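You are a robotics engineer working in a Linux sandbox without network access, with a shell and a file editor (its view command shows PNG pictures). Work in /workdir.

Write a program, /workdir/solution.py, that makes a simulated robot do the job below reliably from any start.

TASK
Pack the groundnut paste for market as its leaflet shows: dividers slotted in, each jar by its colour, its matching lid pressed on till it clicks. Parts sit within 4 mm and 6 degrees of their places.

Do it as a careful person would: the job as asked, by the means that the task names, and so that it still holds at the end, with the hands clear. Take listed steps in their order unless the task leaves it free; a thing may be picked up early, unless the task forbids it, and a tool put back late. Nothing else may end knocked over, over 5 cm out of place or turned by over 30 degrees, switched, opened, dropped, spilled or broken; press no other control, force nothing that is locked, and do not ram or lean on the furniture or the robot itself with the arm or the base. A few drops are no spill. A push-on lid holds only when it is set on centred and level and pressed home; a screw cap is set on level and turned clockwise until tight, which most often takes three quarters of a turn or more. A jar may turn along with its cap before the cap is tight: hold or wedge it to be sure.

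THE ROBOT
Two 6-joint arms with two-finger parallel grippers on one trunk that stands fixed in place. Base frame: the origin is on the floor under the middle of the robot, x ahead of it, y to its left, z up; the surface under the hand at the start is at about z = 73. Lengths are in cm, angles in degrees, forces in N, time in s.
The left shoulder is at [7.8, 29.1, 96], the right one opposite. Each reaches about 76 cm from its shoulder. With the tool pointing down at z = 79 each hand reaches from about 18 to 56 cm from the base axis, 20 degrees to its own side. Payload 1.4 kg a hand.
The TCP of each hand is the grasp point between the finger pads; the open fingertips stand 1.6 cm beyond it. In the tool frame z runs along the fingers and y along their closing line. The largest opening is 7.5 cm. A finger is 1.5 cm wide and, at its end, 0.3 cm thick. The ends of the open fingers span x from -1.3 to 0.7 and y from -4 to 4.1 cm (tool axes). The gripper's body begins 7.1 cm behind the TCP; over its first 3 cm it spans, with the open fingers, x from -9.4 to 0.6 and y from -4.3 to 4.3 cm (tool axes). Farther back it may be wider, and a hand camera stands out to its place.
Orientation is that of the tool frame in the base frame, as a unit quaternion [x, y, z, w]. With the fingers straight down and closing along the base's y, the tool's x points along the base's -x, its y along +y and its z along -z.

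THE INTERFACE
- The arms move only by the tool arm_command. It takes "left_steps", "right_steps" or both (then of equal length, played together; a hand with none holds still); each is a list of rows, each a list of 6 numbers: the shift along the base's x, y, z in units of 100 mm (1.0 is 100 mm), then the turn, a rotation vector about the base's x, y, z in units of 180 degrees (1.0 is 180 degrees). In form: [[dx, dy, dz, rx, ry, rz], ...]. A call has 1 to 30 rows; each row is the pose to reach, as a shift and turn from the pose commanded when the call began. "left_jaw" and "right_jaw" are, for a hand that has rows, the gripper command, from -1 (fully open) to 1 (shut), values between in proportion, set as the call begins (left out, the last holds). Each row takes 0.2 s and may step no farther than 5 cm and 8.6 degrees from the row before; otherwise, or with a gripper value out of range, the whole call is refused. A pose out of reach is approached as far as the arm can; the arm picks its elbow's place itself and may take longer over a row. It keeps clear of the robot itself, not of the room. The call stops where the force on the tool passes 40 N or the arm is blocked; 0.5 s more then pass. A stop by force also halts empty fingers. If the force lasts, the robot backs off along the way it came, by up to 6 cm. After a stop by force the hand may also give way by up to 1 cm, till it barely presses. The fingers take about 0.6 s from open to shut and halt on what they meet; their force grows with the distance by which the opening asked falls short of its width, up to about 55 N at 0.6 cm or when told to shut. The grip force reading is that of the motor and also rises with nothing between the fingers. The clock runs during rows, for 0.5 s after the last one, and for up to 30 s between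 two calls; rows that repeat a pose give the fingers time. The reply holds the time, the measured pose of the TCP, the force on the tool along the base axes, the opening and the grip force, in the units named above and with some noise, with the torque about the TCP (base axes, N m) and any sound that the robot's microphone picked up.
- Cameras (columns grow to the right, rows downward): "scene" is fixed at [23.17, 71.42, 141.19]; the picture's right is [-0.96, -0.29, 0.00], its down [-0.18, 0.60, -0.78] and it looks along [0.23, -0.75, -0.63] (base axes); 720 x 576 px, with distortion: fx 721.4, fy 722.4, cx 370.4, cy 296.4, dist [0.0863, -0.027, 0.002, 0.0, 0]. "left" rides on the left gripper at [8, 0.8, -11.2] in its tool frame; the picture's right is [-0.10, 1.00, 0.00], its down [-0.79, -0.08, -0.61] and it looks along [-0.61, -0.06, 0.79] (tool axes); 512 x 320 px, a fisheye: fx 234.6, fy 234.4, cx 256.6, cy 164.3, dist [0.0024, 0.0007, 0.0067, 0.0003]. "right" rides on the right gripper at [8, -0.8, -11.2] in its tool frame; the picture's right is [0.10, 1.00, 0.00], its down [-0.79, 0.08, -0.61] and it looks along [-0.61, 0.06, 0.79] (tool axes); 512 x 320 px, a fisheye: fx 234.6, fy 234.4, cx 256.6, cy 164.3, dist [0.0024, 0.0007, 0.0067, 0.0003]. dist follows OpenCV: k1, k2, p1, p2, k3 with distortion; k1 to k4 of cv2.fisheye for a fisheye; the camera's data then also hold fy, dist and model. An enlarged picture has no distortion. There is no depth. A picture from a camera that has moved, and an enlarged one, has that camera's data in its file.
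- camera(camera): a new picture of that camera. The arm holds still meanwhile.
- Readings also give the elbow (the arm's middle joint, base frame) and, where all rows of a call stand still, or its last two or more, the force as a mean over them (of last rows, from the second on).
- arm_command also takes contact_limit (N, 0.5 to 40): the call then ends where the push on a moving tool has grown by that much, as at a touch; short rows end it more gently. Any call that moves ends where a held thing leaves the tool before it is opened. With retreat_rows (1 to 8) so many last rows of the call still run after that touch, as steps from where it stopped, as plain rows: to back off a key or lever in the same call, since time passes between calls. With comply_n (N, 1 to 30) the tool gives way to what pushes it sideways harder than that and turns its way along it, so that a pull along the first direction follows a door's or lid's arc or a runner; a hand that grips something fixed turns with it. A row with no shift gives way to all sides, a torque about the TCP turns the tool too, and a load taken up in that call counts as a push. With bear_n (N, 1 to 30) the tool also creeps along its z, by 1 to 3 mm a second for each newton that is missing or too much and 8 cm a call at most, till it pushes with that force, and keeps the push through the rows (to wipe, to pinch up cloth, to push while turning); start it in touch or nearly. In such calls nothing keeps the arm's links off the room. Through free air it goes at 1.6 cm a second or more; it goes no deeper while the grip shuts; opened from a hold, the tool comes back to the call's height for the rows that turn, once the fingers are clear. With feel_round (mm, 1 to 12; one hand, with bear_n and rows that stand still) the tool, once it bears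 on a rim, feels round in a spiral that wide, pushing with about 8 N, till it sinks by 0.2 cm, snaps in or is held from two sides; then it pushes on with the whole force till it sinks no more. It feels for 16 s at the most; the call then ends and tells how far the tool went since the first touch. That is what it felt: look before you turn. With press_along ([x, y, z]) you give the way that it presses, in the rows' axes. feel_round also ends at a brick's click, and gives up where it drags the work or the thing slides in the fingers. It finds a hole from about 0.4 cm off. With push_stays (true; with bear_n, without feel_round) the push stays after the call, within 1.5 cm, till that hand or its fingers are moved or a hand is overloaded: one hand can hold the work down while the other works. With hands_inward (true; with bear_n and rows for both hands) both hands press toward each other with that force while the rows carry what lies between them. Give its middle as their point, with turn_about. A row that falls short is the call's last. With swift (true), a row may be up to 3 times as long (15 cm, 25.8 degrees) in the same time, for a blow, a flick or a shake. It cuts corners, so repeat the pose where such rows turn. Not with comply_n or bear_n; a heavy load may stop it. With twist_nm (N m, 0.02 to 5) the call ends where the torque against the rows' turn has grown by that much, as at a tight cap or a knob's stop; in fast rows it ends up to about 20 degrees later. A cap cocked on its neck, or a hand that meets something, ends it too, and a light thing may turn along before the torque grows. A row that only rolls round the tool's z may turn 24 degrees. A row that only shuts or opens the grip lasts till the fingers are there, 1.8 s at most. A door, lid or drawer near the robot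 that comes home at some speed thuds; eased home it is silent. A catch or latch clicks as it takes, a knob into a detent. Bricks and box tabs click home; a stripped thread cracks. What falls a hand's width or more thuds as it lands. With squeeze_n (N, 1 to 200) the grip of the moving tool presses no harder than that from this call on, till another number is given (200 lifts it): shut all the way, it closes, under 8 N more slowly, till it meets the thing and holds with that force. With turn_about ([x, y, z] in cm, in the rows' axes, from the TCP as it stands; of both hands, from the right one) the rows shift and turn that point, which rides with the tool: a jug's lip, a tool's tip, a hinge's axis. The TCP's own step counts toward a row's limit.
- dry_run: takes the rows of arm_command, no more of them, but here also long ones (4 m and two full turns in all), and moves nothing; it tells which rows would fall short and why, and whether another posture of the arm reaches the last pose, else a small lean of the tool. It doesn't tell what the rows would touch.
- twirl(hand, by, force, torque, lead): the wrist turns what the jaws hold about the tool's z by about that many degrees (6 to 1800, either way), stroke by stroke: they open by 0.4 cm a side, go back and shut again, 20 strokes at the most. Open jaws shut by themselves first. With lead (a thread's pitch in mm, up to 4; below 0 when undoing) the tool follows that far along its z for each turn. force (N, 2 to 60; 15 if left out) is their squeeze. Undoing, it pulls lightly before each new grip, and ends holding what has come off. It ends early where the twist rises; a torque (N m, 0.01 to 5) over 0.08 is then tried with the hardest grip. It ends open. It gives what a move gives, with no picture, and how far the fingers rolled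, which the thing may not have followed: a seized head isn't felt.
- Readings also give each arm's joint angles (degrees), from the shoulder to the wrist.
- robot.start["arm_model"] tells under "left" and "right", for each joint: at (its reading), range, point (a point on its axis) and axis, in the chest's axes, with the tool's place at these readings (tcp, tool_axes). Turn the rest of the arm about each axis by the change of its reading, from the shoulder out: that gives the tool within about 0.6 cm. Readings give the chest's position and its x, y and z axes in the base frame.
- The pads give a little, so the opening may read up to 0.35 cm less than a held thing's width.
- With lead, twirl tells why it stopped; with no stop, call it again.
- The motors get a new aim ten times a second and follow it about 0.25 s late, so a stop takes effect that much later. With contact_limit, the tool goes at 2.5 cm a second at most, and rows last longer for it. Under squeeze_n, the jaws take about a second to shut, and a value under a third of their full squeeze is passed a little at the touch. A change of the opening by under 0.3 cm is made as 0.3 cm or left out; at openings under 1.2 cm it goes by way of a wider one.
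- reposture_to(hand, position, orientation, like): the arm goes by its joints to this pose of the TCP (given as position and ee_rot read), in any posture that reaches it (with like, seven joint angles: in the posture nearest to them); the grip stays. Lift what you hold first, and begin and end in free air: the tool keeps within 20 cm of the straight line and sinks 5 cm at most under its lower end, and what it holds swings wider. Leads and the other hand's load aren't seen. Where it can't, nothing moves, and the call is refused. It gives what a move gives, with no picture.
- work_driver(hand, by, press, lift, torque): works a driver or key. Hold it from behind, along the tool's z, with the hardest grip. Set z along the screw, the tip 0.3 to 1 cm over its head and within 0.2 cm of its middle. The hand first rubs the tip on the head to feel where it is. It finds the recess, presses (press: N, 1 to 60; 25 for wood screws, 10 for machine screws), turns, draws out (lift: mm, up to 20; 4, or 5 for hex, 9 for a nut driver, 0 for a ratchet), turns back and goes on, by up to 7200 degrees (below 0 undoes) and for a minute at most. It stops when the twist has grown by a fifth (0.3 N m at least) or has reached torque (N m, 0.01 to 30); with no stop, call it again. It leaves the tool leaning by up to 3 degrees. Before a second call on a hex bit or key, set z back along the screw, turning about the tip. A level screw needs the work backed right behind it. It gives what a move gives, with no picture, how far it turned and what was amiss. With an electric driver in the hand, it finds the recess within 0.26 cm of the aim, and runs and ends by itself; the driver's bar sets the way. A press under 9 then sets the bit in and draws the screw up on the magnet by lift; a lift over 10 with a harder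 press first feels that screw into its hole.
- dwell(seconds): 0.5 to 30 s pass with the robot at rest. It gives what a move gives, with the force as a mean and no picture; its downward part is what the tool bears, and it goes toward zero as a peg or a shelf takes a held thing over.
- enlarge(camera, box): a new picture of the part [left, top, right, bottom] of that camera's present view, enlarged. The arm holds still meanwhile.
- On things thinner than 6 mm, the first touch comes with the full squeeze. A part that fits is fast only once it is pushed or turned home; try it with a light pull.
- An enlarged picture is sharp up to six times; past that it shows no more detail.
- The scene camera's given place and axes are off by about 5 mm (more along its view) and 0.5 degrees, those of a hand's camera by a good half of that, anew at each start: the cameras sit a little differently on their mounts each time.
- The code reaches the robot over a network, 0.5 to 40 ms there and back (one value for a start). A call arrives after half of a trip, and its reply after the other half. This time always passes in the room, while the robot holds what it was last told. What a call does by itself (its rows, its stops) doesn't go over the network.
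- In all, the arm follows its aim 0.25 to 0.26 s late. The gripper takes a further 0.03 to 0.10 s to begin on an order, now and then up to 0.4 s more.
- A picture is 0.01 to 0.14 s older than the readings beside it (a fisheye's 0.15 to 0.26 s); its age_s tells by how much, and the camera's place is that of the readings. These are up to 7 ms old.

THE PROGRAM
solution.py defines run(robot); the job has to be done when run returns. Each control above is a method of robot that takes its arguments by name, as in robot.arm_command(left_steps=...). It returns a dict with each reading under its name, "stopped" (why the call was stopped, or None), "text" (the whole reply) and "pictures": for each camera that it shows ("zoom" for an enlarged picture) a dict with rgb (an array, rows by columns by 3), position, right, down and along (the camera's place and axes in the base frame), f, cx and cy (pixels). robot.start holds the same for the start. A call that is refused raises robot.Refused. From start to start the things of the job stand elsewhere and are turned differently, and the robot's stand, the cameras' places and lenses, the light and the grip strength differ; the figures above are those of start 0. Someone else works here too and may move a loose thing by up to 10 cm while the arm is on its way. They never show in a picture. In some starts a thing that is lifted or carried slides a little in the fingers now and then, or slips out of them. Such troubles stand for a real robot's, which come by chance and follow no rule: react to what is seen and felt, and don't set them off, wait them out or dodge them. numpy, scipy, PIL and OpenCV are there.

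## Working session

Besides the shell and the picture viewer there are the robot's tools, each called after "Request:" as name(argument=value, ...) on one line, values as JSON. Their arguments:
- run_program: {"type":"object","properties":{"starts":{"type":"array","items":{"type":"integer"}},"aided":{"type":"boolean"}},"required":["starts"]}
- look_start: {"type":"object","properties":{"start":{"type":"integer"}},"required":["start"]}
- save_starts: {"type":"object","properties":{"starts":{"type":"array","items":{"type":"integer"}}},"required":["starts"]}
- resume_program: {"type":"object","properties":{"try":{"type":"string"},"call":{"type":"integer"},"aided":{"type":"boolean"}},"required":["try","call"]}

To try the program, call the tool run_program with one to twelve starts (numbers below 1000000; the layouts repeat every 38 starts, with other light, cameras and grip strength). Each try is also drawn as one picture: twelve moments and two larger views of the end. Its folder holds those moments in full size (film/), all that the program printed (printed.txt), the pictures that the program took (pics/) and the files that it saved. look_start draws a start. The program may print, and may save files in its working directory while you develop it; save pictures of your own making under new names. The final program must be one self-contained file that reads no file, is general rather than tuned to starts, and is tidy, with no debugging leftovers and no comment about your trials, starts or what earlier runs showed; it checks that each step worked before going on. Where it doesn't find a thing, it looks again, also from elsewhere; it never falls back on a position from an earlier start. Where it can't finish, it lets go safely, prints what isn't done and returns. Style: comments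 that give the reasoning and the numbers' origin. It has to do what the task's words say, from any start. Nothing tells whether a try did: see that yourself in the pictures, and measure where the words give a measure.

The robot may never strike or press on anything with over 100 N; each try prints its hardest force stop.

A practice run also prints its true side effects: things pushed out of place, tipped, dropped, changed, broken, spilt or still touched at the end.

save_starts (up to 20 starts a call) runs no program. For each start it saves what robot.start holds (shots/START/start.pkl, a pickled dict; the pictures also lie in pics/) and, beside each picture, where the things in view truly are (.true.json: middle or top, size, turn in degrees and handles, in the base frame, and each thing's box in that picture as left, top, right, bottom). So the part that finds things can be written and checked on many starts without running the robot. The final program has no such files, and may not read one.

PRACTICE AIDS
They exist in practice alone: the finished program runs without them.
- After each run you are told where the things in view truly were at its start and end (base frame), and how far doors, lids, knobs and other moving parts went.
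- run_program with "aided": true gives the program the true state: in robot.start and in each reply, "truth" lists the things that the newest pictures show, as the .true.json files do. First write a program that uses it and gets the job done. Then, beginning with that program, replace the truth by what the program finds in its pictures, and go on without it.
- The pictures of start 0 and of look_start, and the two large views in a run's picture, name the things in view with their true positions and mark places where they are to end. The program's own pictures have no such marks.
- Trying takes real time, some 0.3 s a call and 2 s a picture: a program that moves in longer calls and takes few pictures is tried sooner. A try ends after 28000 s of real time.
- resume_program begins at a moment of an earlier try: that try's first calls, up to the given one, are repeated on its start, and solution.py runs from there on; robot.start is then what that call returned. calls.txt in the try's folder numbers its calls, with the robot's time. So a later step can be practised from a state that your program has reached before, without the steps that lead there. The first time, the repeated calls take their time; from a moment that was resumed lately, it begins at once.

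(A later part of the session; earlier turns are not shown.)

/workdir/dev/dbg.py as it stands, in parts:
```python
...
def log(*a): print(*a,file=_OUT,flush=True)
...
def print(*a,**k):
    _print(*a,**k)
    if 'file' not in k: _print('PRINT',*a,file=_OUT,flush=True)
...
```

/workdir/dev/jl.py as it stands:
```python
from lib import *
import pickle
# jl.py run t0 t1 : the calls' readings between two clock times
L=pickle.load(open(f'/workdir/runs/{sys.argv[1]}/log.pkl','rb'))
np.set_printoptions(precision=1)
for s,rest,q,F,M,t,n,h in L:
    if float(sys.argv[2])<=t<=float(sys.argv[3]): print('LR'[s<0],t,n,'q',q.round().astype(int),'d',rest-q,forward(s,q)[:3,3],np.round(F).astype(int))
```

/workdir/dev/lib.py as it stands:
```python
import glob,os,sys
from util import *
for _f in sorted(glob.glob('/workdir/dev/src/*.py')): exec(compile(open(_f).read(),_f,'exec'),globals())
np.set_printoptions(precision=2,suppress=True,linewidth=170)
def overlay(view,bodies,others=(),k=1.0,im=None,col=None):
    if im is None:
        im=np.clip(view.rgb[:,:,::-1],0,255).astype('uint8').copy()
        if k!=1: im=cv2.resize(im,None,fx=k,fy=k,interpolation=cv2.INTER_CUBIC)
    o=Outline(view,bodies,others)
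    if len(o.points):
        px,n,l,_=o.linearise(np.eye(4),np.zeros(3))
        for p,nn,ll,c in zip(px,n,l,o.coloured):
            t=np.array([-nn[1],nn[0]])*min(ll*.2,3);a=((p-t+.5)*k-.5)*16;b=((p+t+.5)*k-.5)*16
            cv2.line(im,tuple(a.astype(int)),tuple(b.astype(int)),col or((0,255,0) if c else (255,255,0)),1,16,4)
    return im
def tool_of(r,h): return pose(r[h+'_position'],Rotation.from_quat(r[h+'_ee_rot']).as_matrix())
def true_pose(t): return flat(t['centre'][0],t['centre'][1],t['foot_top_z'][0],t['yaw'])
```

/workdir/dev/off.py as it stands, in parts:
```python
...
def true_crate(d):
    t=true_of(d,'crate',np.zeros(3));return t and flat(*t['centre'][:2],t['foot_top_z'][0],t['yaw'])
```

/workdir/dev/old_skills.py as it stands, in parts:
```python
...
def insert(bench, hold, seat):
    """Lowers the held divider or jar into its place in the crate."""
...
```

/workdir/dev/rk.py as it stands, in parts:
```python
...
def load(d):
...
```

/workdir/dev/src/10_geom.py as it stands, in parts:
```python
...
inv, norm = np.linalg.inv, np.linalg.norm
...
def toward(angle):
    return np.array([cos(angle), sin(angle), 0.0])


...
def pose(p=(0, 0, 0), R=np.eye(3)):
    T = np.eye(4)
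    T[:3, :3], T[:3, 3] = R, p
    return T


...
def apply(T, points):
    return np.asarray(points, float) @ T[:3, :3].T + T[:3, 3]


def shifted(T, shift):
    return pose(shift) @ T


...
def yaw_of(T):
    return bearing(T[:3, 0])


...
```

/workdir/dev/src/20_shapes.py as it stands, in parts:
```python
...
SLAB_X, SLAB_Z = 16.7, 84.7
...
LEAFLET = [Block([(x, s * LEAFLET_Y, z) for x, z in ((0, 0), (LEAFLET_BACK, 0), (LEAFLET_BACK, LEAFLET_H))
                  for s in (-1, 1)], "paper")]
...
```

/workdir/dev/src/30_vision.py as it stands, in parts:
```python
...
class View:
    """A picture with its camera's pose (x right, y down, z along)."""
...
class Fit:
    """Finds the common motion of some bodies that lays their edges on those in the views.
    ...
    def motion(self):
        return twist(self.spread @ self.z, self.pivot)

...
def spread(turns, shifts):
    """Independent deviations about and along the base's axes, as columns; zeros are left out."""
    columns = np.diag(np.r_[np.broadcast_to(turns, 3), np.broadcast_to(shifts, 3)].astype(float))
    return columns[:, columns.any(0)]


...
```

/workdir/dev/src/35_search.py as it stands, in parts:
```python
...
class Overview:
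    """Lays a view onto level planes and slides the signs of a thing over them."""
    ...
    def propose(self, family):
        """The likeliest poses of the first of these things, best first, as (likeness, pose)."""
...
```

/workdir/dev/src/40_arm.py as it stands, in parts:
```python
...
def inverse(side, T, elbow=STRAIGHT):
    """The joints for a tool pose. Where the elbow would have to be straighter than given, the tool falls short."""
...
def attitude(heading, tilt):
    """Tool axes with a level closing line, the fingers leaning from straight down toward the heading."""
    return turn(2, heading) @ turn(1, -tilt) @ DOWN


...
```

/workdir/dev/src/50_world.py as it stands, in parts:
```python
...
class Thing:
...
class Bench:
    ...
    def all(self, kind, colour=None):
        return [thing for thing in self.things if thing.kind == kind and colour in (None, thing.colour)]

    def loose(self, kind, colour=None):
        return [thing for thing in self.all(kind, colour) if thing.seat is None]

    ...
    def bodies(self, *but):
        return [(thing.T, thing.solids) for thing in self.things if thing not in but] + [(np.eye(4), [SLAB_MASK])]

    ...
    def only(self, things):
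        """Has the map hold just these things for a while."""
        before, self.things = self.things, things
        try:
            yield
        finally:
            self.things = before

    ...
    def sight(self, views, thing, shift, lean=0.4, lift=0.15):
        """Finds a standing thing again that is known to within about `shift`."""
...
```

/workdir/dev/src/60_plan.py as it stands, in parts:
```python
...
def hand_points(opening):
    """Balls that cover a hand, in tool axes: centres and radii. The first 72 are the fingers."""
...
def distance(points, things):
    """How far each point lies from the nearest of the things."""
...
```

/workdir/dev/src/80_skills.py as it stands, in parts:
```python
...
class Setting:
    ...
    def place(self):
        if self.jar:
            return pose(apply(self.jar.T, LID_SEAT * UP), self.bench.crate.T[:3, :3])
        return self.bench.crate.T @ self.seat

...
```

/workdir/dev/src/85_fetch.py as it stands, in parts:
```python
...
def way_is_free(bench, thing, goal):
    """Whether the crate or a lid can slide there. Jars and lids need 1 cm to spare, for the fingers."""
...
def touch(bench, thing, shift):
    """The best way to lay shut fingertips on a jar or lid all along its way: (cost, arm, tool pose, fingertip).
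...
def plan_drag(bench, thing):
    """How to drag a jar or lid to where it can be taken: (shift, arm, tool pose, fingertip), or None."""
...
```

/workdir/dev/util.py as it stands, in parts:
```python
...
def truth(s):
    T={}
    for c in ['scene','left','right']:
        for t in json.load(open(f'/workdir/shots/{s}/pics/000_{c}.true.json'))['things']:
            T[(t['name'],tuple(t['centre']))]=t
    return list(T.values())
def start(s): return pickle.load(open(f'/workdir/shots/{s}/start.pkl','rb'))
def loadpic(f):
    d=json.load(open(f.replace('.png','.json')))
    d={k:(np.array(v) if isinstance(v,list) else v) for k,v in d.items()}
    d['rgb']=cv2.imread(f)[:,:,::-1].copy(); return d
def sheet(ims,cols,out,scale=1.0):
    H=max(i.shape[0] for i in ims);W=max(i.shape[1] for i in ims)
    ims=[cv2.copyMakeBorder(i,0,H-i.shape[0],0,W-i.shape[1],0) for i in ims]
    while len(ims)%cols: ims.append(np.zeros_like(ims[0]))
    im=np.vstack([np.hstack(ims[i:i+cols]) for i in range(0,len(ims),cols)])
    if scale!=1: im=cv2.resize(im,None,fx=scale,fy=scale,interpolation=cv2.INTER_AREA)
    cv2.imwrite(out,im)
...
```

Request:
run_program(starts=[22], aided=true)

```text
start 22: the program ran to its end; ended at 17 s after 190 calls; force stops 0; side effects: none; picture: runs/040_start22/film.png
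truly, at the start (base frame, cm): market crate middle [41.5, -3.5, 75.3], turned -90.0 degrees; long divider middle [26.8, -3.1, 75.6], turned -95.0 degrees; short divider middle [18.4, -2.5, 75.6], turned -95.0 degrees; short divider middle [22.6, -2.8, 75.6], turned -95.0 degrees; smooth paste jar middle [52.3, 13.4, 76.1], turned 12.0 degrees; smooth paste jar middle [41.8, 21.0, 76.1], turned -92.0 degrees; smooth paste jar middle [28.4, 14.3, 76.1], turned -180.0 degrees; crunchy paste jar middle [54.8, 21.4, 76.1], turned -102.0 degrees; crunchy paste jar middle [41.4, 13.6, 76.1], turned -94.0 degrees; crunchy paste jar middle [20.6, 10.8, 76.1], turned -115.0 degrees; jar lid middle [52.7, -26.1, 73.8], turned -122.0 degrees; jar lid middle [42.9, -20.0, 73.8], turned -25.0 degrees; jar lid middle [20.9, -29.0, 73.8], turned 84.0 degrees; jar lid middle [55.8, -5.1, 73.8], turned 108.0 degrees; jar lid middle [35.8, -30.4, 73.8], turned 48.0 degrees; jar lid middle [25.3, -19.3, 73.8], turned -10.0 degrees
truly, at the end (base frame, cm): market crate middle [41.5, -3.5, 75.3], turned -90.0 degrees; long divider middle [26.8, -3.1, 75.6], turned -95.0 degrees; short divider middle [18.4, -2.5, 75.6], turned -95.0 degrees; short divider middle [22.6, -2.8, 75.6], turned -95.0 degrees; smooth paste jar middle [52.3, 13.4, 76.1], turned 12.0 degrees; smooth paste jar middle [41.8, 21.0, 76.1], turned -92.0 degrees; smooth paste jar middle [28.4, 14.3, 76.1], turned -180.0 degrees; crunchy paste jar middle [54.8, 21.4, 76.1], turned -102.0 degrees; crunchy paste jar middle [41.4, 13.6, 76.1], turned -94.0 degrees; crunchy paste jar middle [20.6, 10.8, 76.1], turned -115.0 degrees; jar lid middle [52.7, -26.1, 73.8], turned -122.0 degrees; jar lid middle [42.9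, -20.0, 73.8], turned -25.0 degrees; jar lid middle [20.9, -29.0, 73.8], turned 84.0 degrees; jar lid middle [55.8, -5.1, 73.8], turned 108.0 degrees; jar lid middle [35.8, -30.4, 73.8], turned 48.0 degrees; jar lid middle [25.3, -19.3, 73.8], turned -10.0 degrees
hed as far as the arm can': "row 8 (row 8: the arm would meet the robot's body; short by 0.4 cm and 0.0 degrees)", "right joints allow a turn about the tool's z of": [120.0, -120.0], 'chest position': [-0.01, 0.01, 96.01], 'chest axes': [[1.0, 0.0, 0.0], [0.0, 1.0, 0.0], [0.0, 0.0, 1.0]], 'truth': [{'name': 'market crate', 'centre': [41.5, -3.5, 75.3], 'size': [21.4, 14.8, 4.6], 'yaw': -90.0, 'tilt': 0, 'foot_top_z': [73.0, 77.6]}, {'name': 'long divider', 'centre': [26.8, -3.1, 75.6], 'size': [20.0, 0.6, 3.6], 'yaw': -95.0, 'tilt': 0, 'foot_top_z': [73.8, 77.4]}, {'name': 'short divider', 'centre': [18.4, -2.5, 75.6], 'size': [13.4, 0.6, 3.6], 'yaw': -95.0, 'tilt': 0, 'foot_top_z': [73.8, 77.4]}, {'name': 'short divider', 'centre': [22.6, -2.8, 75.6], 'size': [13.4, 0.6, 3.6], 'yaw': -95.0, 'tilt': 0, 'foot_top_z': [73.8, 77.4]}, {'name': 'smooth paste jar', 'centre': [52.3, 13.4, 76.1], 'size': [5.4, 5.4, 6.2], 'yaw': 12.0, 'tilt': 0, 'foot_top_z': [73.0, 79.2]}, {'name': 'smooth paste jar', 'centre': [41.8, 21.0, 76.1], 'size': [5.4, 5.4, 6.2], 'yaw': -92.0, 'tilt': 0, 'foot_top_z': [73.0, 79.2]}, {'name': 'smooth paste jar', 'centre': [28.4, 14.3, 76.1], 'size': [5.4, 5.4, 6.2], 'yaw': -180.0, 'tilt': 0, 'foot_top_z': [73.0, 79.2]}, {'name': 'crunchy paste jar', 'centre': [54.8, 21.4, 76.1], 'size': [5.4, 5.4, 6.2], 'yaw': -102.0, 'tilt': 0, 'foot_top_z': [73.0, 79.2]}, {'name': 'crunchy paste jar', 'centre': [41.4, 13.6, 76.1], 'size': [5.4, 5.4, 6.2], 'yaw': -94.0, 'tilt': 0, 'foot_top_z': [73.0, 79.2]},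 {'name': 'crunchy paste jar', 'centre': [20.6, 10.8, 76.1], 'size': [5.4, 5.4, 6.2], 'yaw': -115.0, 'tilt': 0, 'foot_top_z': [73.0, 79.2]}, {'name': 'jar lid', 'centre': [52.7, -26.1, 73.8], 'size': [5.5, 5.5, 1.6], 'yaw': -122.0, 'tilt': 0, 'foot_top_z': [73.0, 74.6]}, {'name': 'jar lid', 'centre': [42.9, -20.0, 73.8], 'size': [5.5, 5.5, 1.6], 'yaw': -25.0, 'tilt': 0, 'foot_top_z': [73.0, 74.6]}, {'name': 'jar lid', 'centre': [20.9, -29.0, 73.8], 'size': [5.5, 5.5, 1.6], 'yaw': 84.0, 'tilt': 0, 'foot_top_z': [73.0, 74.6]}, {'name': 'jar lid', 'centre': [55.8, -5.1, 73.8], 'size': [5.5, 5.5, 1.6], 'yaw': 108.0, 'tilt': 0, 'foot_top_z': [73.0, 74.6]}, {'name': 'jar lid', 'centre': [35.8, -30.4, 73.8], 'size': [5.5, 5.5, 1.6], 'yaw': 48.0, 'tilt': 0, 'foot_top_z': [73.0, 74.6]}, {'name': 'jar lid', 'centre': [25.3, -19.3, 73.8], 'size': [5.5, 5.5, 1.6], 'yaw': -10.0, 'tilt': 0, 'foot_top_z': [73.0, 74.6]}]}
[21.07, -30.03, 89.44]
[23.63, -30.04, 89.3]
```

```bash
cd /workdir/dev; cut -c1-900 ../runs/040_start22/printed.txt | grep -v truth | head -40; python3 - <<'E'
from lib import *
import pickle,re
D=pickle.load(open('../runs/040_start22/D.pkl','rb'))
print(D[40])
pts,rad=hand_points(7.5)
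out=[]
for hd,tilt,y,z,t in D:
    m=re.search(r'row (\d+)[^;]*body',t)
    if not m: out.append(f'{hd},{tilt},{y},{z}: none');continue
    x=36-(int(m[1])-1)+.5
    T=pose((x,y,z),attitude(hd,tilt));P=apply(T,pts)
    slab=((P[:,::2]-(SLAB_X,SLAB_Z)).max(1)-rad).min()
    r=norm(P[:,:2]-(6,-30),axis=1)-rad;i=r.argmin()
    out.append(f'{hd},{tilt},{y},{z}: x{x} slab {slab:.1f} r {r[i]:.1f} z{P[i,2]:.0f}')
print(' | '.join(o for o in out if 'none' not in o and float(o.split('slab')[1].split()[0])>.8))
E
```

```text
clock: 8.3
left_position: [26.39, 38.41, 101.05]
left_ee_rot: [0.003, 1.0, 0.005, 0.001]
left_wrist_force: [3.4, 2.4, 2.5]
left_ft_torque: [0.04, -0.03, -0.04]
left_opening: 7.49
left_gripper_force: 0.0
left_joint angles: [-18.4, -2.2, 0.0, 99.8, 82.1, 90.5, -18.7]
left_elbow: [6.89, 30.3, 122.36]
right_position: [20.97, -30.04, 89.48]
right_ee_rot: [-0.002, 0.999, 0.002, -0.033]
right_wrist_force: [5.5, -1.3, 0.5]
right_ft_torque: [0.04, 0.06, 0.03]
right_opening: 7.49
right_gripper_force: 0.0
right_joint angles: [-0.2, -10.2, 0.0, 134.4, 59.5, 89.8, -0.4]
right_elbow: [3.29, -29.99, 122.01]
right hand out of reach, approached as far as the arm can: row 8 (row 8: the arm would meet the robot's body; short by 0.4 cm and 0.0 degrees)
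right joints allow a turn about the tool's z of: [120.0, -120.0]
chest position: [-0.01, 0.01, 96.01]
chest axes: [[1.0, 0.0, 0.0], [0.0, 1.0, 0.0], [0.0, 0.0, 1.0]]
[21.07, -30.03, 89.44]
[23.63, -30.04, 89.3]
(-30, -15, -30, 83, "right hand would fall short: row 18, 19, 20, 21, 22, 23, 24 (row 18: the arm would meet the robot's body; short by 0.4 cm and 0.0 degrees; no clear posture reaches the last pose from here)")
-60,-15,-30,92: x16.5 slab 5.6 r 6.2 z95 | -60,-15,-22,92: x15.5 slab 5.6 r 5.8 z97 | -60,-3,-38,92: x14.5 slab 5.6 r 2.4 z104 | -60,-3,-30,92: x17.5 slab 5.6 r 6.1 z98 | -60,-3,-22,92: x15.5 slab 5.6 r 5.9 z97 | -60,12,-38,92: x16.5 slab 5.5 r 2.6 z102 | -60,12,-30,92: x18.5 slab 5.5 r 5.4 z102 | -60,12,-22,92: x15.5 slab 5.5 r 5.7 z98 | -30,-15,-30,92: x14.5 slab 5.6 r 2.2 z105 | -30,-15,-22,92: x14.5 slab 5.6 r 6.1 z97 | -30,-3,-38,92: x14.5 slab 5.6 r 2.2 z104 | -30,-3,-30,83: x20.5 slab 0.9 r 6.1 z95 | -30,-3,-30,92: x15.5 slab 5.6 r 2.0 z104 | -30,-3,-22,92: x15.5 slab 5.6 r 6.3 z97 | -30,12,-38,83: x22.5 slab 1.6 r 5.9 z93 | -30,12,-38,92: x20.5 slab 5.5 r 4.2 z102 | -30,12,-30,92: x16.5 slab 5.5 r 2.6 z102 | -30,12,-22,92: x15.5 slab 5.5 r 5.5 z102 | 0,-15,-30,83: x19.5 slab 1.7 r 6.6 z96 | 0,-15,-30,92: x15.5 slab 5.6 r 2.6 z105 | 0,-3,-30,76: x19.5 slab 1.2 r 4.0 z88 | 0,-3,-30,83: x21.5 slab 3.9 r 6.0 z95 | 0,-3,-30,92: x18.5 slab 5.6 r 3.0 z104 | 0,12,-38,92: x13.5 slab 5.5 r 4.5 z102 | 0,12,-30,83: x24.5 slab 5.0 r 6.1 z93 | 0,12,-30,92: x22.5 slab 5.5 r 4.1 z102 | 0,12,-22,92: x13.5 slab 5.5 r 4.5 z102 | 30,-15,-38,92: x14.5 slab 5.6 r 6.1 z97 | 30,-15,-30,92: x13.5 slab 5.6 r 1.3 z105 | 30,-3,-38,92: x15.5 slab 5.6 r 6.3 z97 | 30,-3,-30,92: x14.5 slab 5.6 r 1.5 z104 | 30,-3,-22,92: x14.5 slab 5.6 r 2.2 z104 | 30,12,-38,92: x16.5 slab 5.5 r 6.2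 z102 | 30,12,-30,92: x15.5 slab 5.5 r 2.5 z102 | 30,12,-22,83: x22.5 slab 1.6 r 5.9 z93 | 30,12,-22,92: x20.5 slab 5.5 r 4.2 z102 | 60,-15,-38,92: x15.5 slab 5.6 r 5.8 z97 | 60,-15,-30,92: x16.5 slab 5.6 r 6.2 z95 | 60,-3,-38,92: x15.5 slab 5.6 r 5.9 z97 | 60,-3,-30,92: x17.5 slab 5.6 r 6.1 z98 | 60,-3,-22,92: x14.5 slab 5.6 r 2.4 z104 | 60,12,-38,92: x15.5 slab 5.5 r 5.7 z98 | 60,12,-30,92: x18.5 slab 5.5 r 5.4 z102 | 60,12,-22,92: x15.5 slab 5.5 r 1.7 z102
```

```bash
cd /workdir/dev; python3 - <<'E'
from lib import *
import pickle
for f in sorted(glob.glob('../runs/03[3-9]*/log.pkl')):
    L=pickle.load(open(f,'rb'));o=[]
    for p,c in zip(L,L[1:]):
        d=abs(c[1]-c[2]).max()
        if c[5]-p[5]<.2*c[6] or d>6: o.append(f'{c[5]:.0f}:{c[5]-p[5]:.1f}/{c[6]}/d{d:.0f}')
    if o: print(f.split('/')[2],o[:8])
E
```

```text
033_start13 ['1194:3.5/29/d0']
033_start25 ['1459:3.5/29/d0', '2047:3.4/12/d7', '2048:1.1/3/d8', '2049:0.7/1/d8', '2055:5.8/22/d6', '2086:1.8/25/d0', '2126:4.3/25/d0', '2224:0.8/1/d7']
033_start31 ['426:8.9/39/d7']
033_start6 ['174:0.9/27/d4', '176:1.0/16/d3', '177:0.7/25/d5', '179:0.9/16/d3', '180:0.7/25/d5', '181:0.9/16/d3', '182:0.7/25/d5', '189:3.9/17/d6']
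037_start26 ['426:7.5/32/d7']
038_start11 ['954:1.7/25/d2', '956:0.9/16/d1', '957:0.7/22/d2', '959:0.9/17/d1', '960:0.7/22/d2', '961:0.9/16/d1', '962:0.7/22/d2', '966:0.8/18/d4']
038_start33 ['472:5.5/25/d8']
038_start6 ['24:2.9/12/d6', '212:2.4/27/d1', '485:2.3/13/d0']
039_start22 ['1276:1.1/5/d11', '1277:1.2/17/d16', '1279:1.2/15/d20', '1280:1.1/19/d19', '1282:1.1/17/d16', '1283:1.2/29/d19', '1284:1.1/17/d15', '1285:1.1/29/d18']
```

```bash
cd /workdir/dev; python3 jl.py 038_start11 944 975;  python3 jl.py 038_start6 205 218; grep -n PLAN ../runs/038_start11/log.txt | sed -n 10,13p;  grep -n PLAN ../runs/038_start6/log.txt | sed -n 1,4p; python3 - <<'E'
from lib import *
import pickle,re
D=pickle.load(open('../runs/040_start22/D.pkl','rb'))
pts,rad=hand_points(7.5)
out=[]
for hd,tilt,y,z,t in D:
    m=re.search(r'row (\d+)[^;]*body',t)
    if not m: continue
    x=36-(int(m[1])-1)+.5
    T=pose((x,y,z),attitude(hd,tilt));P=apply(T,pts)
    s=((P[:,::2]-(SLAB_X,SLAB_Z)).max(1)-rad);i=s.argmin()
    r=(norm(P[:,:2]-(6,-30),axis=1)-rad).min()
    if r>6.7: out.append(f'{hd},{tilt},{y},{z}: x{x} {s[i]:.1f} #{i}')
print(' | '.join(out))
E
```

```text
R 946.5 22 q [ 60  35  99  45   1 -20] d [-0.1  0.7  1.6 -1.3 -0.1 -0.2] [22.4  1.1 81.1] [1 0 3]
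R 947.2 1 q [ 60  35  99  45   1 -20] d [-0.1  0.7  1.6 -1.2  0.  -0.1] [22.4  1.2 81.1] [2 0 2]
R 951.7 18 q [ 59  38 103  39   0 -29] d [-0.2  0.3  0.1 -0.7  0.5  0.1] [21.8  0.6 77.3] [ 1  0 -1]
R 952.4 1 q [ 59  38 103  39   0 -29] d [-0.1  0.1  0.  -0.3  0.2  0.1] [21.8  0.6 77.3] [ 0  0 -1]
R 954.1 25 q [ 59  40 104  36   1 -29] d [-0.2  1.7 -0.1 -1.3  0.4  0.1] [22.   0.7 76.1] [-4 -5  2]
R 954.9 1 q [ 59  40 104  36   1 -29] d [-0.2  1.6 -0.  -1.1  0.4  0.1] [22.   0.8 76.1] [-4 -6  2]
R 955.6 1 q [ 59  40 104  36   1 -29] d [-0.2  1.6 -0.  -1.1  0.4  0.1] [22.1  0.8 76.1] [-3 -5  2]
R 956.5 16 q [ 59  40 104  36   1 -29] d [-0.2  0.  -0.4  0.8  0.4  0.1] [22.1  0.8 76.1] [-3 -6  2]
R 957.2 22 q [ 59  40 104  36   1 -29] d [-0.2  1.7  0.  -1.2  0.4  0.1] [22.1  0.8 76.1] [-2 -4  3]
R 958.0 1 q [ 59  40 104  36   1 -29] d [-0.2  1.8 -0.1 -1.1  0.3  0.1] [22.1  0.8 76.1] [-3 -5  4]
R 958.9 17 q [ 59  40 104  36   1 -29] d [-0.2  0.1 -0.4  0.9  0.3  0.1] [22.1  0.8 76.1] [-3 -6  2]
R 959.6 22 q [ 59  40 104  36   1 -29] d [-0.2  1.7 -0.  -1.1  0.3  0.1] [22.1  0.8 76.1] [-3 -5  2]
R 960.4 1 q [ 59  40 104  36   1 -29] d [-0.2  1.7 -0.  -1.1  0.3  0.1] [22.1  0.8 76.1] [-3 -4  2]
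R 961.3 16 q [ 59  40 104  36   1 -29] d [-0.2  0.  -0.4  0.9  0.3  0.1] [22.1  0.8 76.1] [-3 -4  3]
R 962.0 22 q [ 59  40 104  36   1 -29] d [-0.2  1.7  0.  -1.2  0.3  0.1] [22.1  0.9 76.1] [-3 -5  3]
R 964.7 7 q [ 59  40 104  35   1 -29] d [-0.2  1.8  0.  -1.   0.3  0.2] [22.1  1.  76.1] [-4 -5  3]
R 965.5 18 q [ 59  40 104  35   1 -29] d [ 0.  -3.  -1.   3.9  0.  -0. ] [22.1  1.  76.1] [-4 -5  3]
R 966.2 1 q [ 59  40 104  35   1 -29] d [-0.  -1.2 -0.3  1.5  0.   0. ] [22.1  1.  76.1] [-3 -6  2]
R 970.3 12 q [ 45  38 103  39   0  -4] d [-0.2 -1.1 -0.3  1.8  0.   0.4] [29.9 -5.5 77.7] [-1  0  2]
R 971.0 1 q [ 45  38 102  39   0  -4] d [-0.2 -1.2 -0.2  1.8  0.   0.4] [29.9 -5.5 77.7] [-1  0  2]
R 208.8 17 q [ 62  23 123   5  22  35] d [ 0.1  0.1  0.  -0.4 -0.3 -0. ] [21.1  6.7 81. ] [ 1  2 -1]
R 209.6 1 q [ 62  23 123   5  22  35] d [-0.   0.   0.  -0.1  0.1  0.1] [21.1  6.7 81. ] [ 2  2 -1]
R 212.0 27 q [ 62  28 125  -2  22  35] d [-0.3  0.  -0.3 -0.6  0.1  0.6] [20.8  6.5 77.9] [ 0 -1  1]
R 212.8 1 q [ 62  27 125  -2  22  35] d [-0.3  0.1 -0.4 -0.3  0.1  0.5] [20.9  6.5 77.9] [-1 -3  1]
R 213.5 1 q [ 62  28 125  -2  22  35] d [-0.3  0.1 -0.3 -0.3  0.1  0.5] [20.9  6.6 77.9] [ 0 -2  1]
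R 215.8 7 q [ 62  27 125  -2  22  35] d [-0.2  0.1 -0.4  0.1  0.   0.5] [20.9  6.6 78. ] [-1 -2  0]
276:PLAN yellow jar [38.97 19.03] [-6.6 -3.3] left 12 0.0 -18 0.5 call 423
309:PLAN red lid [21.87 -0.85] [6.6 3.3] right -3 0.0 41 7.1 call 468
323:PLAN red lid [28.88 -7.43] [6.6 3.3] left 19 0.0 -59 0.9 call 500
359:PLAN red lid [ 53.15 -12.77] [0.  3.3] right 26 0.0 20 1.6 call 547
20:PLAN shift rack [4.2 0. ] [0.] left 12 call 47
28:PLAN long divider [29.39  8.98] [0. 0.] left 12 -5.0 -80 1.7 call 63
51:PLAN short divider [21.22  7.56] [3.3 0. ] right 26 -2.6 100 2.2 call 97
55:PLAN short divider [20.72  8.22] [3.3 0. ] right 32 -2.6 100 4.6 call 102
-60,-15,-38,76: x21.5 -0.6 #31 | -60,-15,-38,83: x20.5 -0.4 #19 | -60,-15,-30,76: x21.5 -0.6 #31 | -60,-15,-30,83: x20.5 -0.4 #19 | -60,-15,-22,76: x21.5 -0.6 #31 | -60,-15,-22,83: x20.5 -0.4 #19 | -60,-15,-14,76: x21.5 -0.6 #31 | -60,-15,-14,83: x20.5 -0.4 #19 | -60,-3,-38,76: x21.5 -1.1 #31 | -60,-3,-38,83: x20.5 -0.5 #19 | -60,-3,-30,76: x21.5 -1.1 #31 | -60,-3,-30,83: x20.5 -0.5 #19 | -60,-3,-22,76: x21.5 -1.1 #31 | -60,-3,-22,83: x20.5 -0.5 #19 | -60,-3,-14,76: x21.5 -1.1 #31 | -60,-3,-14,83: x20.5 -0.5 #19 | -60,12,-38,76: x23.5 -1.1 #103 | -60,12,-38,83: x21.5 0.3 #19 | -60,12,-30,76: x23.5 -1.1 #103 | -60,12,-30,83: x21.5 0.3 #19 | -60,12,-22,76: x23.5 -1.1 #103 | -60,12,-22,83: x21.5 0.3 #19 | -60,12,-14,76: x23.5 -1.1 #103 | -60,12,-14,83: x21.5 0.3 #19 | -30,-15,-38,76: x18.5 -1.2 #1 | -30,-15,-38,83: x19.5 -0.2 #1 | -30,-15,-30,83: x19.5 -0.2 #1 | -30,-15,-22,76: x18.5 -1.2 #1 | -30,-15,-22,83: x19.5 -0.2 #1 | -30,-15,-14,76: x18.5 -1.2 #1 | -30,-15,-14,83: x19.5 -0.2 #1 | -30,-3,-22,76: x19.5 -1.2 #72 | -30,-3,-22,83: x19.5 -0.1 #19 | -30,-3,-14,76: x19.5 -1.2 #72 | -30,-3,-14,83: x19.5 -0.1 #19 | -30,12,-38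,76: x27.5 -0.6 #103 | -30,12,-30,76: x27.5 -0.6 #103 | -30,12,-22,76: x27.5 -0.6 #103 | -30,12,-22,83: x19.5 -0.4 #19 | -30,12,-14,76: x27.5 -0.6 #103 | -30,12,-14,83: x19.5 -0.4 #19 | 0,-15,-38,83: x17.5 -0.3 #0 | 0,-15,-22,83: x17.5 -0.3 #0 | 0,-15,-14,76: x15.5 -2.3 #0 | 0,-15,-14,83: x17.5 -0.3 #0 | 0,-3,-22,76: x18.5 0.6 #72 | 0,-3,-14,76: x16.5 -1.4 #72 | 0,-3,-14,83: x16.5 -1.0 #0 | 0,12,-38,76: x28.5 -0.6 #103 | 0,12,-30,76: x28.5 -0.6 #103 | 0,12,-22,76: x28.5 -0.6 #103 | 0,12,-14,76: x28.5 -0.6 #103 | 0,12,-14,83: x17.5 -0.2 #18 | 30,-15,-38,76: x18.5 -1.2 #37 | 30,-15,-38,83: x19.5 -0.2 #37 | 30,-15,-30,83: x19.5 -0.2 #37 | 30,-15,-22,76: x18.5 -1.2 #37 | 30,-15,-22,83: x19.5 -0.2 #37 | 30,-15,-14,76: x18.5 -1.2 #37 | 30,-15,-14,83: x19.5 -0.2 #37 | 30,-3,-38,76: x19.5 -1.2 #80 | 30,-3,-38,83: x19.5 -0.1 #55 | 30,-3,-14,76: x19.5 -1.2 #80 | 30,-3,-14,83: x19.5 -0.1 #55 | 30,12,-38,76: x25.5 -1.2 #103 | 30,12,-38,83: x19.5 -0.4 #55 | 30,12,-30,76: x26.5 -1.2 #104 | 30,12,-22,76: x26.5 -1.2 #104 | 30,12,-14,76: x26.5 -1.2 #104 | 30,12,-14,83: x19.5 -0.4 #55 | 60,-15,-38,76: x21.5 -0.6 #67 | 60,-15,-38,83: x20.5 -0.4 #55 | 60,-15,-30,76: x21.5 -0.6 #67 | 60,-15,-30,83: x20.5 -0.4 #55 | 60,-15,-22,76: x21.5 -0.6 #67 | 60,-15,-22,83: x20.5 -0.4 #55 | 60,-15,-14,76: x21.5 -0.6 #67 | 60,-15,-14,83: x20.5 -0.4 #55 | 60,-3,-38,76: x21.5 -1.1 #67 | 60,-3,-38,83: x20.5 -0.5 #55 | 60,-3,-30,76: x21.5 -1.1 #67 | 60,-3,-30,83: x20.5 -0.5 #55 | 60,-3,-22,76: x21.5 -1.1 #67 | 60,-3,-22,83: x20.5 -0.5 #55 | 60,-3,-14,76: x21.5 -1.1 #67 | 60,-3,-14,83: x20.5 -0.5 #55 | 60,12,-38,76: x22.5 -1.2 #104 | 60,12,-38,83: x21.5 0.3 #55 | 60,12,-30,76: x22.5 -1.2 #104 | 60,12,-30,83: x21.5 0.3 #55 | 60,12,-22,76: x22.5 -1.2 #104 | 60,12,-22,83: x21.5 0.3 #55 | 60,12,-14,76: x22.5 -1.2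 #104 | 60,12,-14,83: x21.5 0.3 #55
```

```bash
cd /workdir/dev; cat > t_f.py <<'E'
from off import *
b,a,v,d=load(sorted(glob.glob('/workdir/runs/039_start18/L90*.pkl'))[0])
for t in b.things: t.home=t.T
t=b.loose('lid','yellow')[0];lf=b.all('leaflet')[0]
print(lf.T[:2,3],yaw_of(lf.T),a.offsets,b.crate.T[:2,3],true_crate(d)[:2,3] if true_crate(d) is not None else '')
b.sight([v],t,1.0);print(t.T[:3,3],distance(t.T[None,:3,3],[lf]))
print(plan_drag(b,t),[ (l,an) for l,an in itertools.product((4,7,10,13),range(80,281,20)) if way_is_free(b,t,shifted(t.T,l*toward(an)))])
print(touch(b,t,np.array([-10,0,0.]))[0])
with b.only([x for x in b.things if x is not lf]): print(touch(b,t,np.array([-10,0,0.]))[0])
im=overlay(v,[(t.T,t.solids),(lf.T,lf.solids)])
f=Fit([v],[(lf.T,lf.solids)],b.bodies(lf),lf.T[:3,3],spread([0,0,2],[1.5,2,0]));print(f.score,f.count,f.spread@f.z)
cv2.imwrite('v/a.png',np.hstack([im,overlay(v,[(f.motion@lf.T,lf.solids)])]))
E
python3 t_f.py; python3 -c "
import sys;sys.path.insert(0,'.')
from util import *
print({t['name'] for t in truth(18)})"
```

```text
[74.23 -1.2 ] -1.0 [ 0.36  0.44 -0.7   1.68  3.12 -0.47] [54.57  7.68] [54.5  6.5]
{'long divider', 'crunchy paste jar', 'short divider', 'jar lid', 'market crate', 'smooth paste jar'}Traceback (most recent call last):
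  File "/workdir/dev/t_f.py", line 6, in <module>
    b.sight([v],t,1.0);print(t.T[:3,3],distance(t.T[None,:3,3],[lf]))
    ~~~~~~~^^^^^^^^^^^
  File "/workdir/dev/src/50_world.py", line 146, in sight
    raise Lost(thing)
lib.Lost: the yellow lid is not where it was
```

View /workdir/dev/v/a.png

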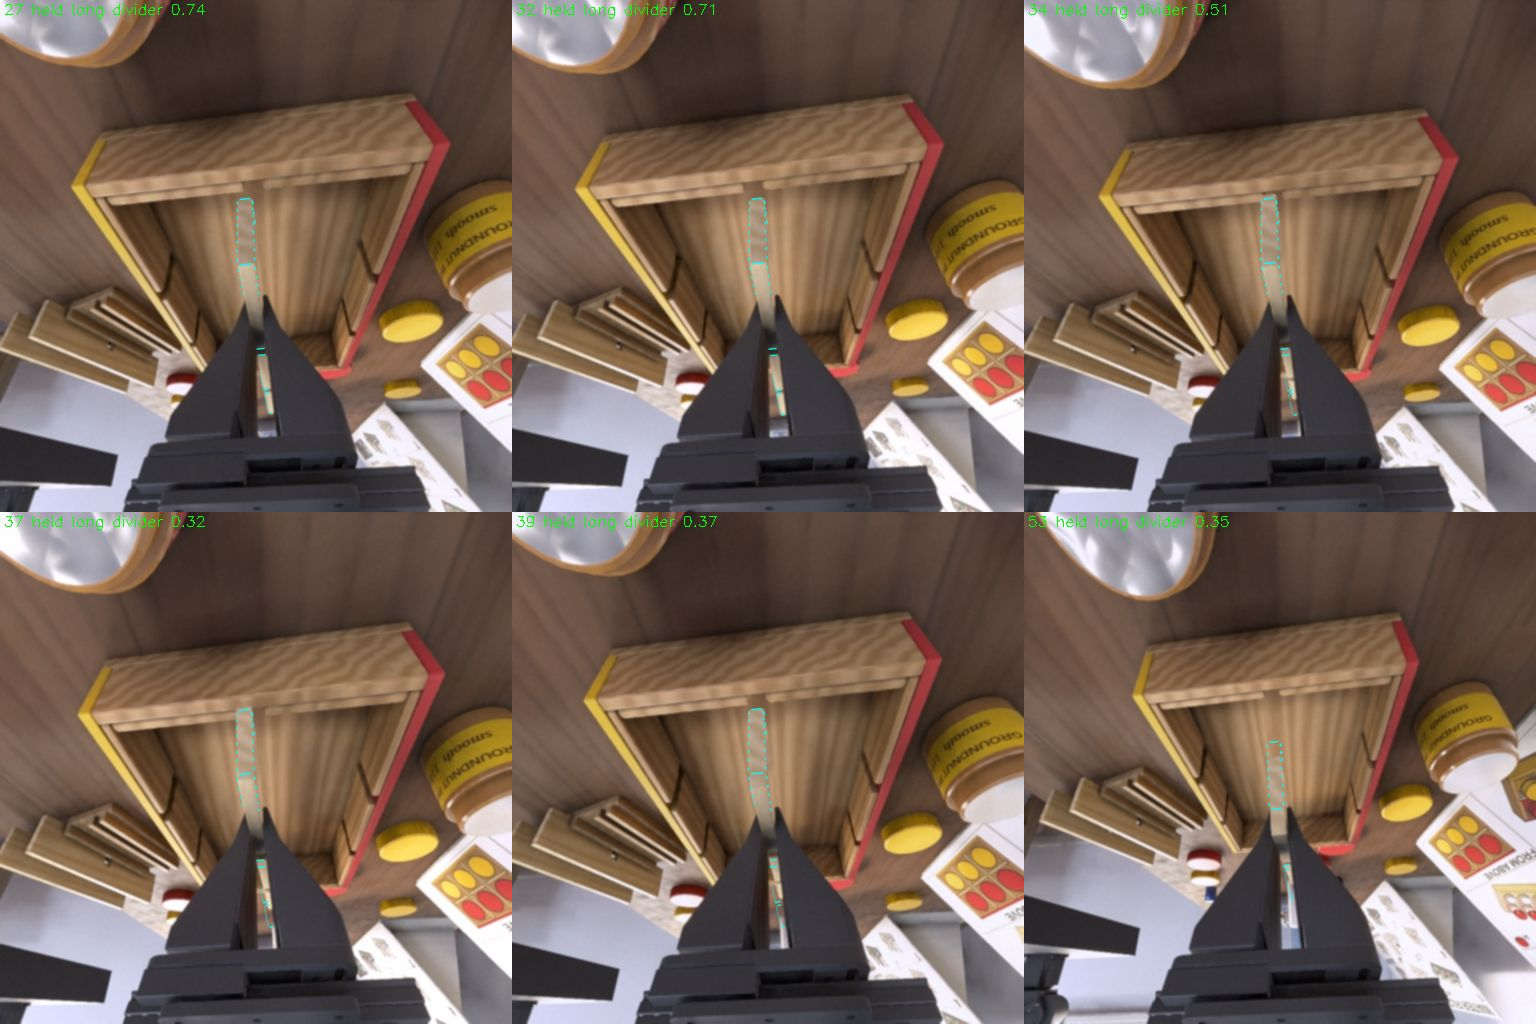

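```bash
cd /workdir/dev; sed -i "s/L90\*.pkl/L90?.pkl/" t_f.py; python3 t_f.py
```

```text
[74.23 -1.2 ] -1.0 [ 1.55 -0.   -0.23 -1.99  0.6   2.74] [51.61  6.35] [51.7  4.9]
[ 75.84 -21.4   72.94] [0.06]
None [(13, 260)]
inf
4.389216818211228
0.39145685790313633 22 [ 0.    0.    1.4   1.02 -2.29  0.  ]
```

View /workdir/dev/v/a.png

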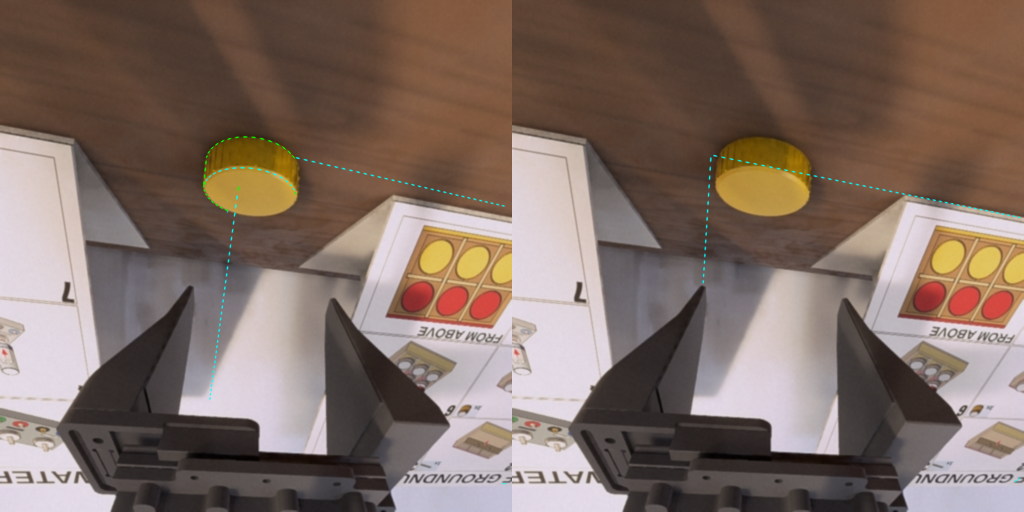

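```bash
cd /workdir/dev; grep -h "places leaflet" ../runs/03[89]*/log.txt | cut -c1-100; cat > t_lf.py <<'E'
from off import *
ims=[]
for run in sys.argv[1:]:
    s=sorted(glob.glob(f'/workdir/runs/{run}/s[0-9]*.pkl'),key=lambda f:int(f.split('/s')[-1][:-4]))[0]
    b=load(s);lf=b.all('leaflet')[0]
    P=sorted(glob.glob(f'/workdir/runs/{run}/pics/*_left.png'))
    p=loadpic(P[1]);v=View(p);a=b.arms[0];v.joints=inverse(1,v.T@inv(a.given_mount));a.place(v)
    ims.append(overlay(v,[(lf.T,lf.solids)],col=(0,0,255)))
sheet(ims,3,'v/a.png')
E
python3 t_lf.py 039_start18 039_start20 039_start26 039_start22 039_start3 039_start8
```

```text
  places leaflet 2.5x6(71,-11)
  places leaflet 1.8x4(67,1) 0.5x2(66,14)
  places leaflet 2.5x5(61,-1) 0.2x1(60,-13)
  places leaflet 1.0x3(76,6) 0.5x2(76,-12) 0.2x1(74,29)
  places leaflet 1.0x3(82,-5) 0.8x2(82,11) 0.1x1(84,23)
  places leaflet 1.8x4(65,-10) 0.5x2(65,3)
  places leaflet 1.3x5(75,16) 0.3x1(76,-1)
  places leaflet 1.4x5(61,17) 0.3x1(61,6)
  places leaflet 2.4x6(70,7)
  places leaflet 2.0x6(72,19)
  places leaflet 3.0x6(66,7)
  places leaflet 1.1x4(63,-4) 0.2x1(80,-10) 0.1x1(64,29)
  places leaflet 1.5x6(66,-7)
  places leaflet 1.5x4(74,-1) 0.6x2(74,13)
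  places leaflet 1.4x4(66,-11) 0.3x1(66,-0) 0.1x1(64,29)
  places leaflet 3.0x6(67,-1)
  places leaflet 2.5x5(61,-1) 0.3x1(60,-15)
  places leaflet 1.0x3(81,1) 0.7x2(83,11) 0.1x1(84,22)
  places leaflet 2.6x6(66,-6)
  places leaflet 2.1x6(65,16)
```

View /workdir/dev/v/a.png

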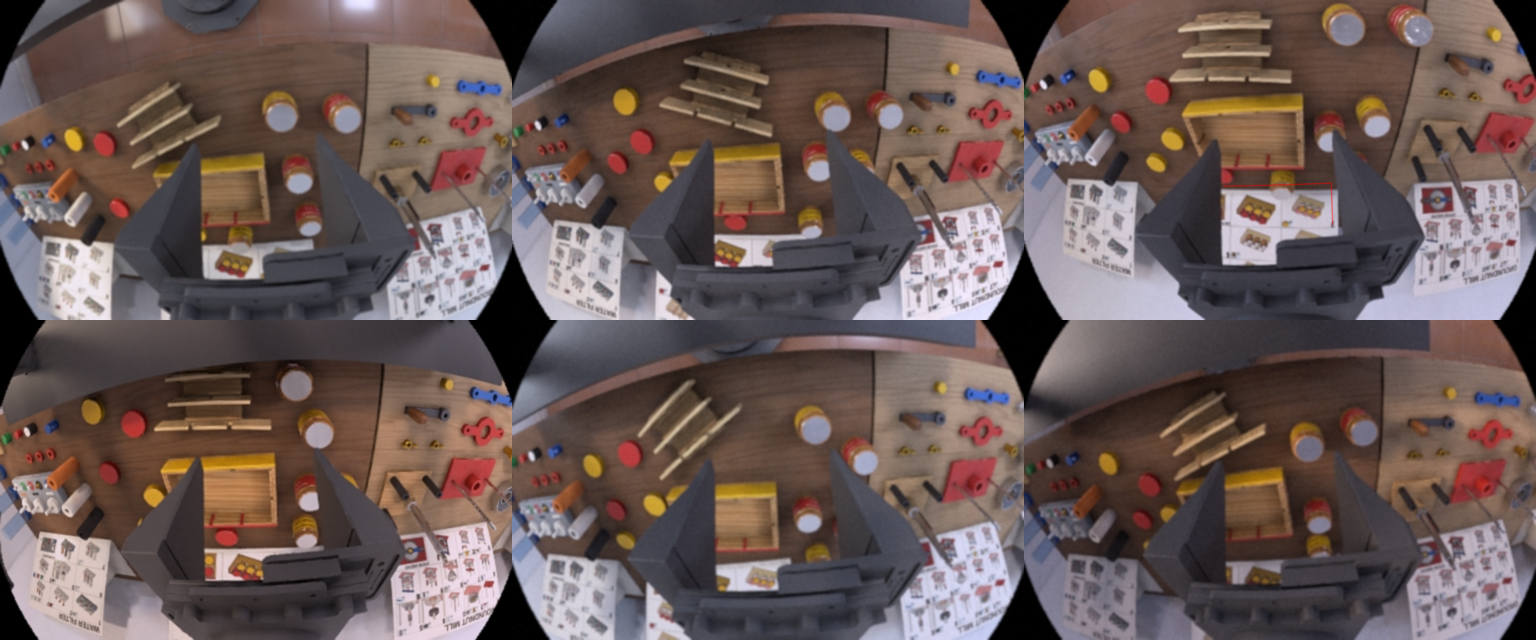

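```bash
cd /workdir/dev; cat > t_lf.py <<'E'
from off import *
ims=[];o=[]
for s in range(38):
    v=View(start(s)['pictures']['scene']);P=Overview(v).propose([Thing('leaflet',np.eye(4))])
    c=[t for t in truth(s) if 'crate' in t['name']][0]['centre']
    o.append(f'{s}: c({c[0]:.0f},{c[1]:.0f}) '+' '.join(f'{l:.2f}({T[0,3]:.0f},{T[1,3]:.0f},{yaw_of(T):.0f})' for l,T in P[:2]))
    if s in(0,6,13,18,22,24,25,26,33): ims.append(overlay(v,[(P[0][1],LEAFLET)],col=(0,0,255))[:480])
print('\n'.join(o));sheet(ims,3,'v/a.png',.7)
E
python3 t_lf.py | paste - -
```

```text
0: c(51,2) 0.99(71,3,2) 0.80(71,8,1)	1: c(52,-8) 0.96(71,-4,1) 0.72(71,0,-1)
2: c(56,-10) 0.76(77,-7,-2) 0.71(77,-11,-1)	3: c(49,2) 0.92(66,-7,3) 0.85(66,-3,2)
4: c(46,12) 0.91(65,18,-2) 0.69(65,14,-1)	5: c(52,12) 0.91(72,11,-1) 0.70(72,0,-1)
6: c(40,12) 0.90(62,16,-1) 0.68(62,26,3)	7: c(56,-10) 0.91(75,-8,-1) 0.70(74,-3,-3)
8: c(45,12) 1.00(66,14,-1) 0.72(67,20,-1)	9: c(56,2) 0.97(74,1,0) 0.71(75,11,1)
10: c(50,5) 1.00(70,8,-1) 0.68(70,13,-3)	11: c(50,2) 0.86(67,6,0) 0.61(67,11,1)
12: c(52,11) 0.98(71,19,-3) 0.79(71,15,-3)	13: c(56,7) 0.79(76,12,-2) 0.62(76,7,-1)
14: c(49,12) 0.99(66,6,2) 0.85(66,10,-1)	15: c(61,-1) 0.80(74,2,-2) 0.62(75,13,1)
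16: c(48,-9) 0.80(64,-10,2) 0.66(64,-6,1)	17: c(46,-8) 0.97(67,-6,-2) 0.78(66,-10,-1)
18: c(55,6) 0.86(73,5,-1) 0.61(73,10,-3)	19: c(46,-8) 0.79(66,-10,-1) 0.71(66,-15,0)
20: c(46,6) 1.00(67,0,-3) 0.83(66,-3,-1)	21: c(45,6) 0.44(61,-1,-8) 0.44(62,5,-8)
22: c(42,-4) 0.98(59,-0,-1) 0.73(59,5,-3)	23: c(52,2) 0.94(71,-3,3) 0.75(71,1,1)
24: c(60,4) 0.91(74,10,1) 0.76(74,15,1)	25: c(59,-5) 0.82(77,2,-1) 0.82(77,-2,-1)
26: c(62,6) 0.99(82,5,-1) 0.64(82,9,2)	27: c(50,2) 0.91(65,0,-1) 0.71(65,4,1)
28: c(47,1) 1.00(63,7,2) 0.75(62,11,1)	29: c(46,-3) 0.43(75,-29,4) 0.43(62,-7,7)
30: c(57,11) 0.81(77,10,-3) 0.65(77,6,-1)	31: c(56,6) 1.00(76,2,-1) 0.65(76,7,-3)
32: c(46,-10) 0.98(66,-8,-3) 0.77(65,-13,-1)	33: c(60,6) 0.95(77,10,0) 0.68(77,14,-3)
34: c(45,2) 0.96(66,7,2) 0.76(66,11,1)	35: c(52,6) 0.99(71,3,4) 0.84(71,7,2)
36: c(56,-5) 0.41(76,-3,2) 0.36(77,16,-5)	37: c(48,6) 0.94(62,6,-1) 0.67(62,2,2)
```

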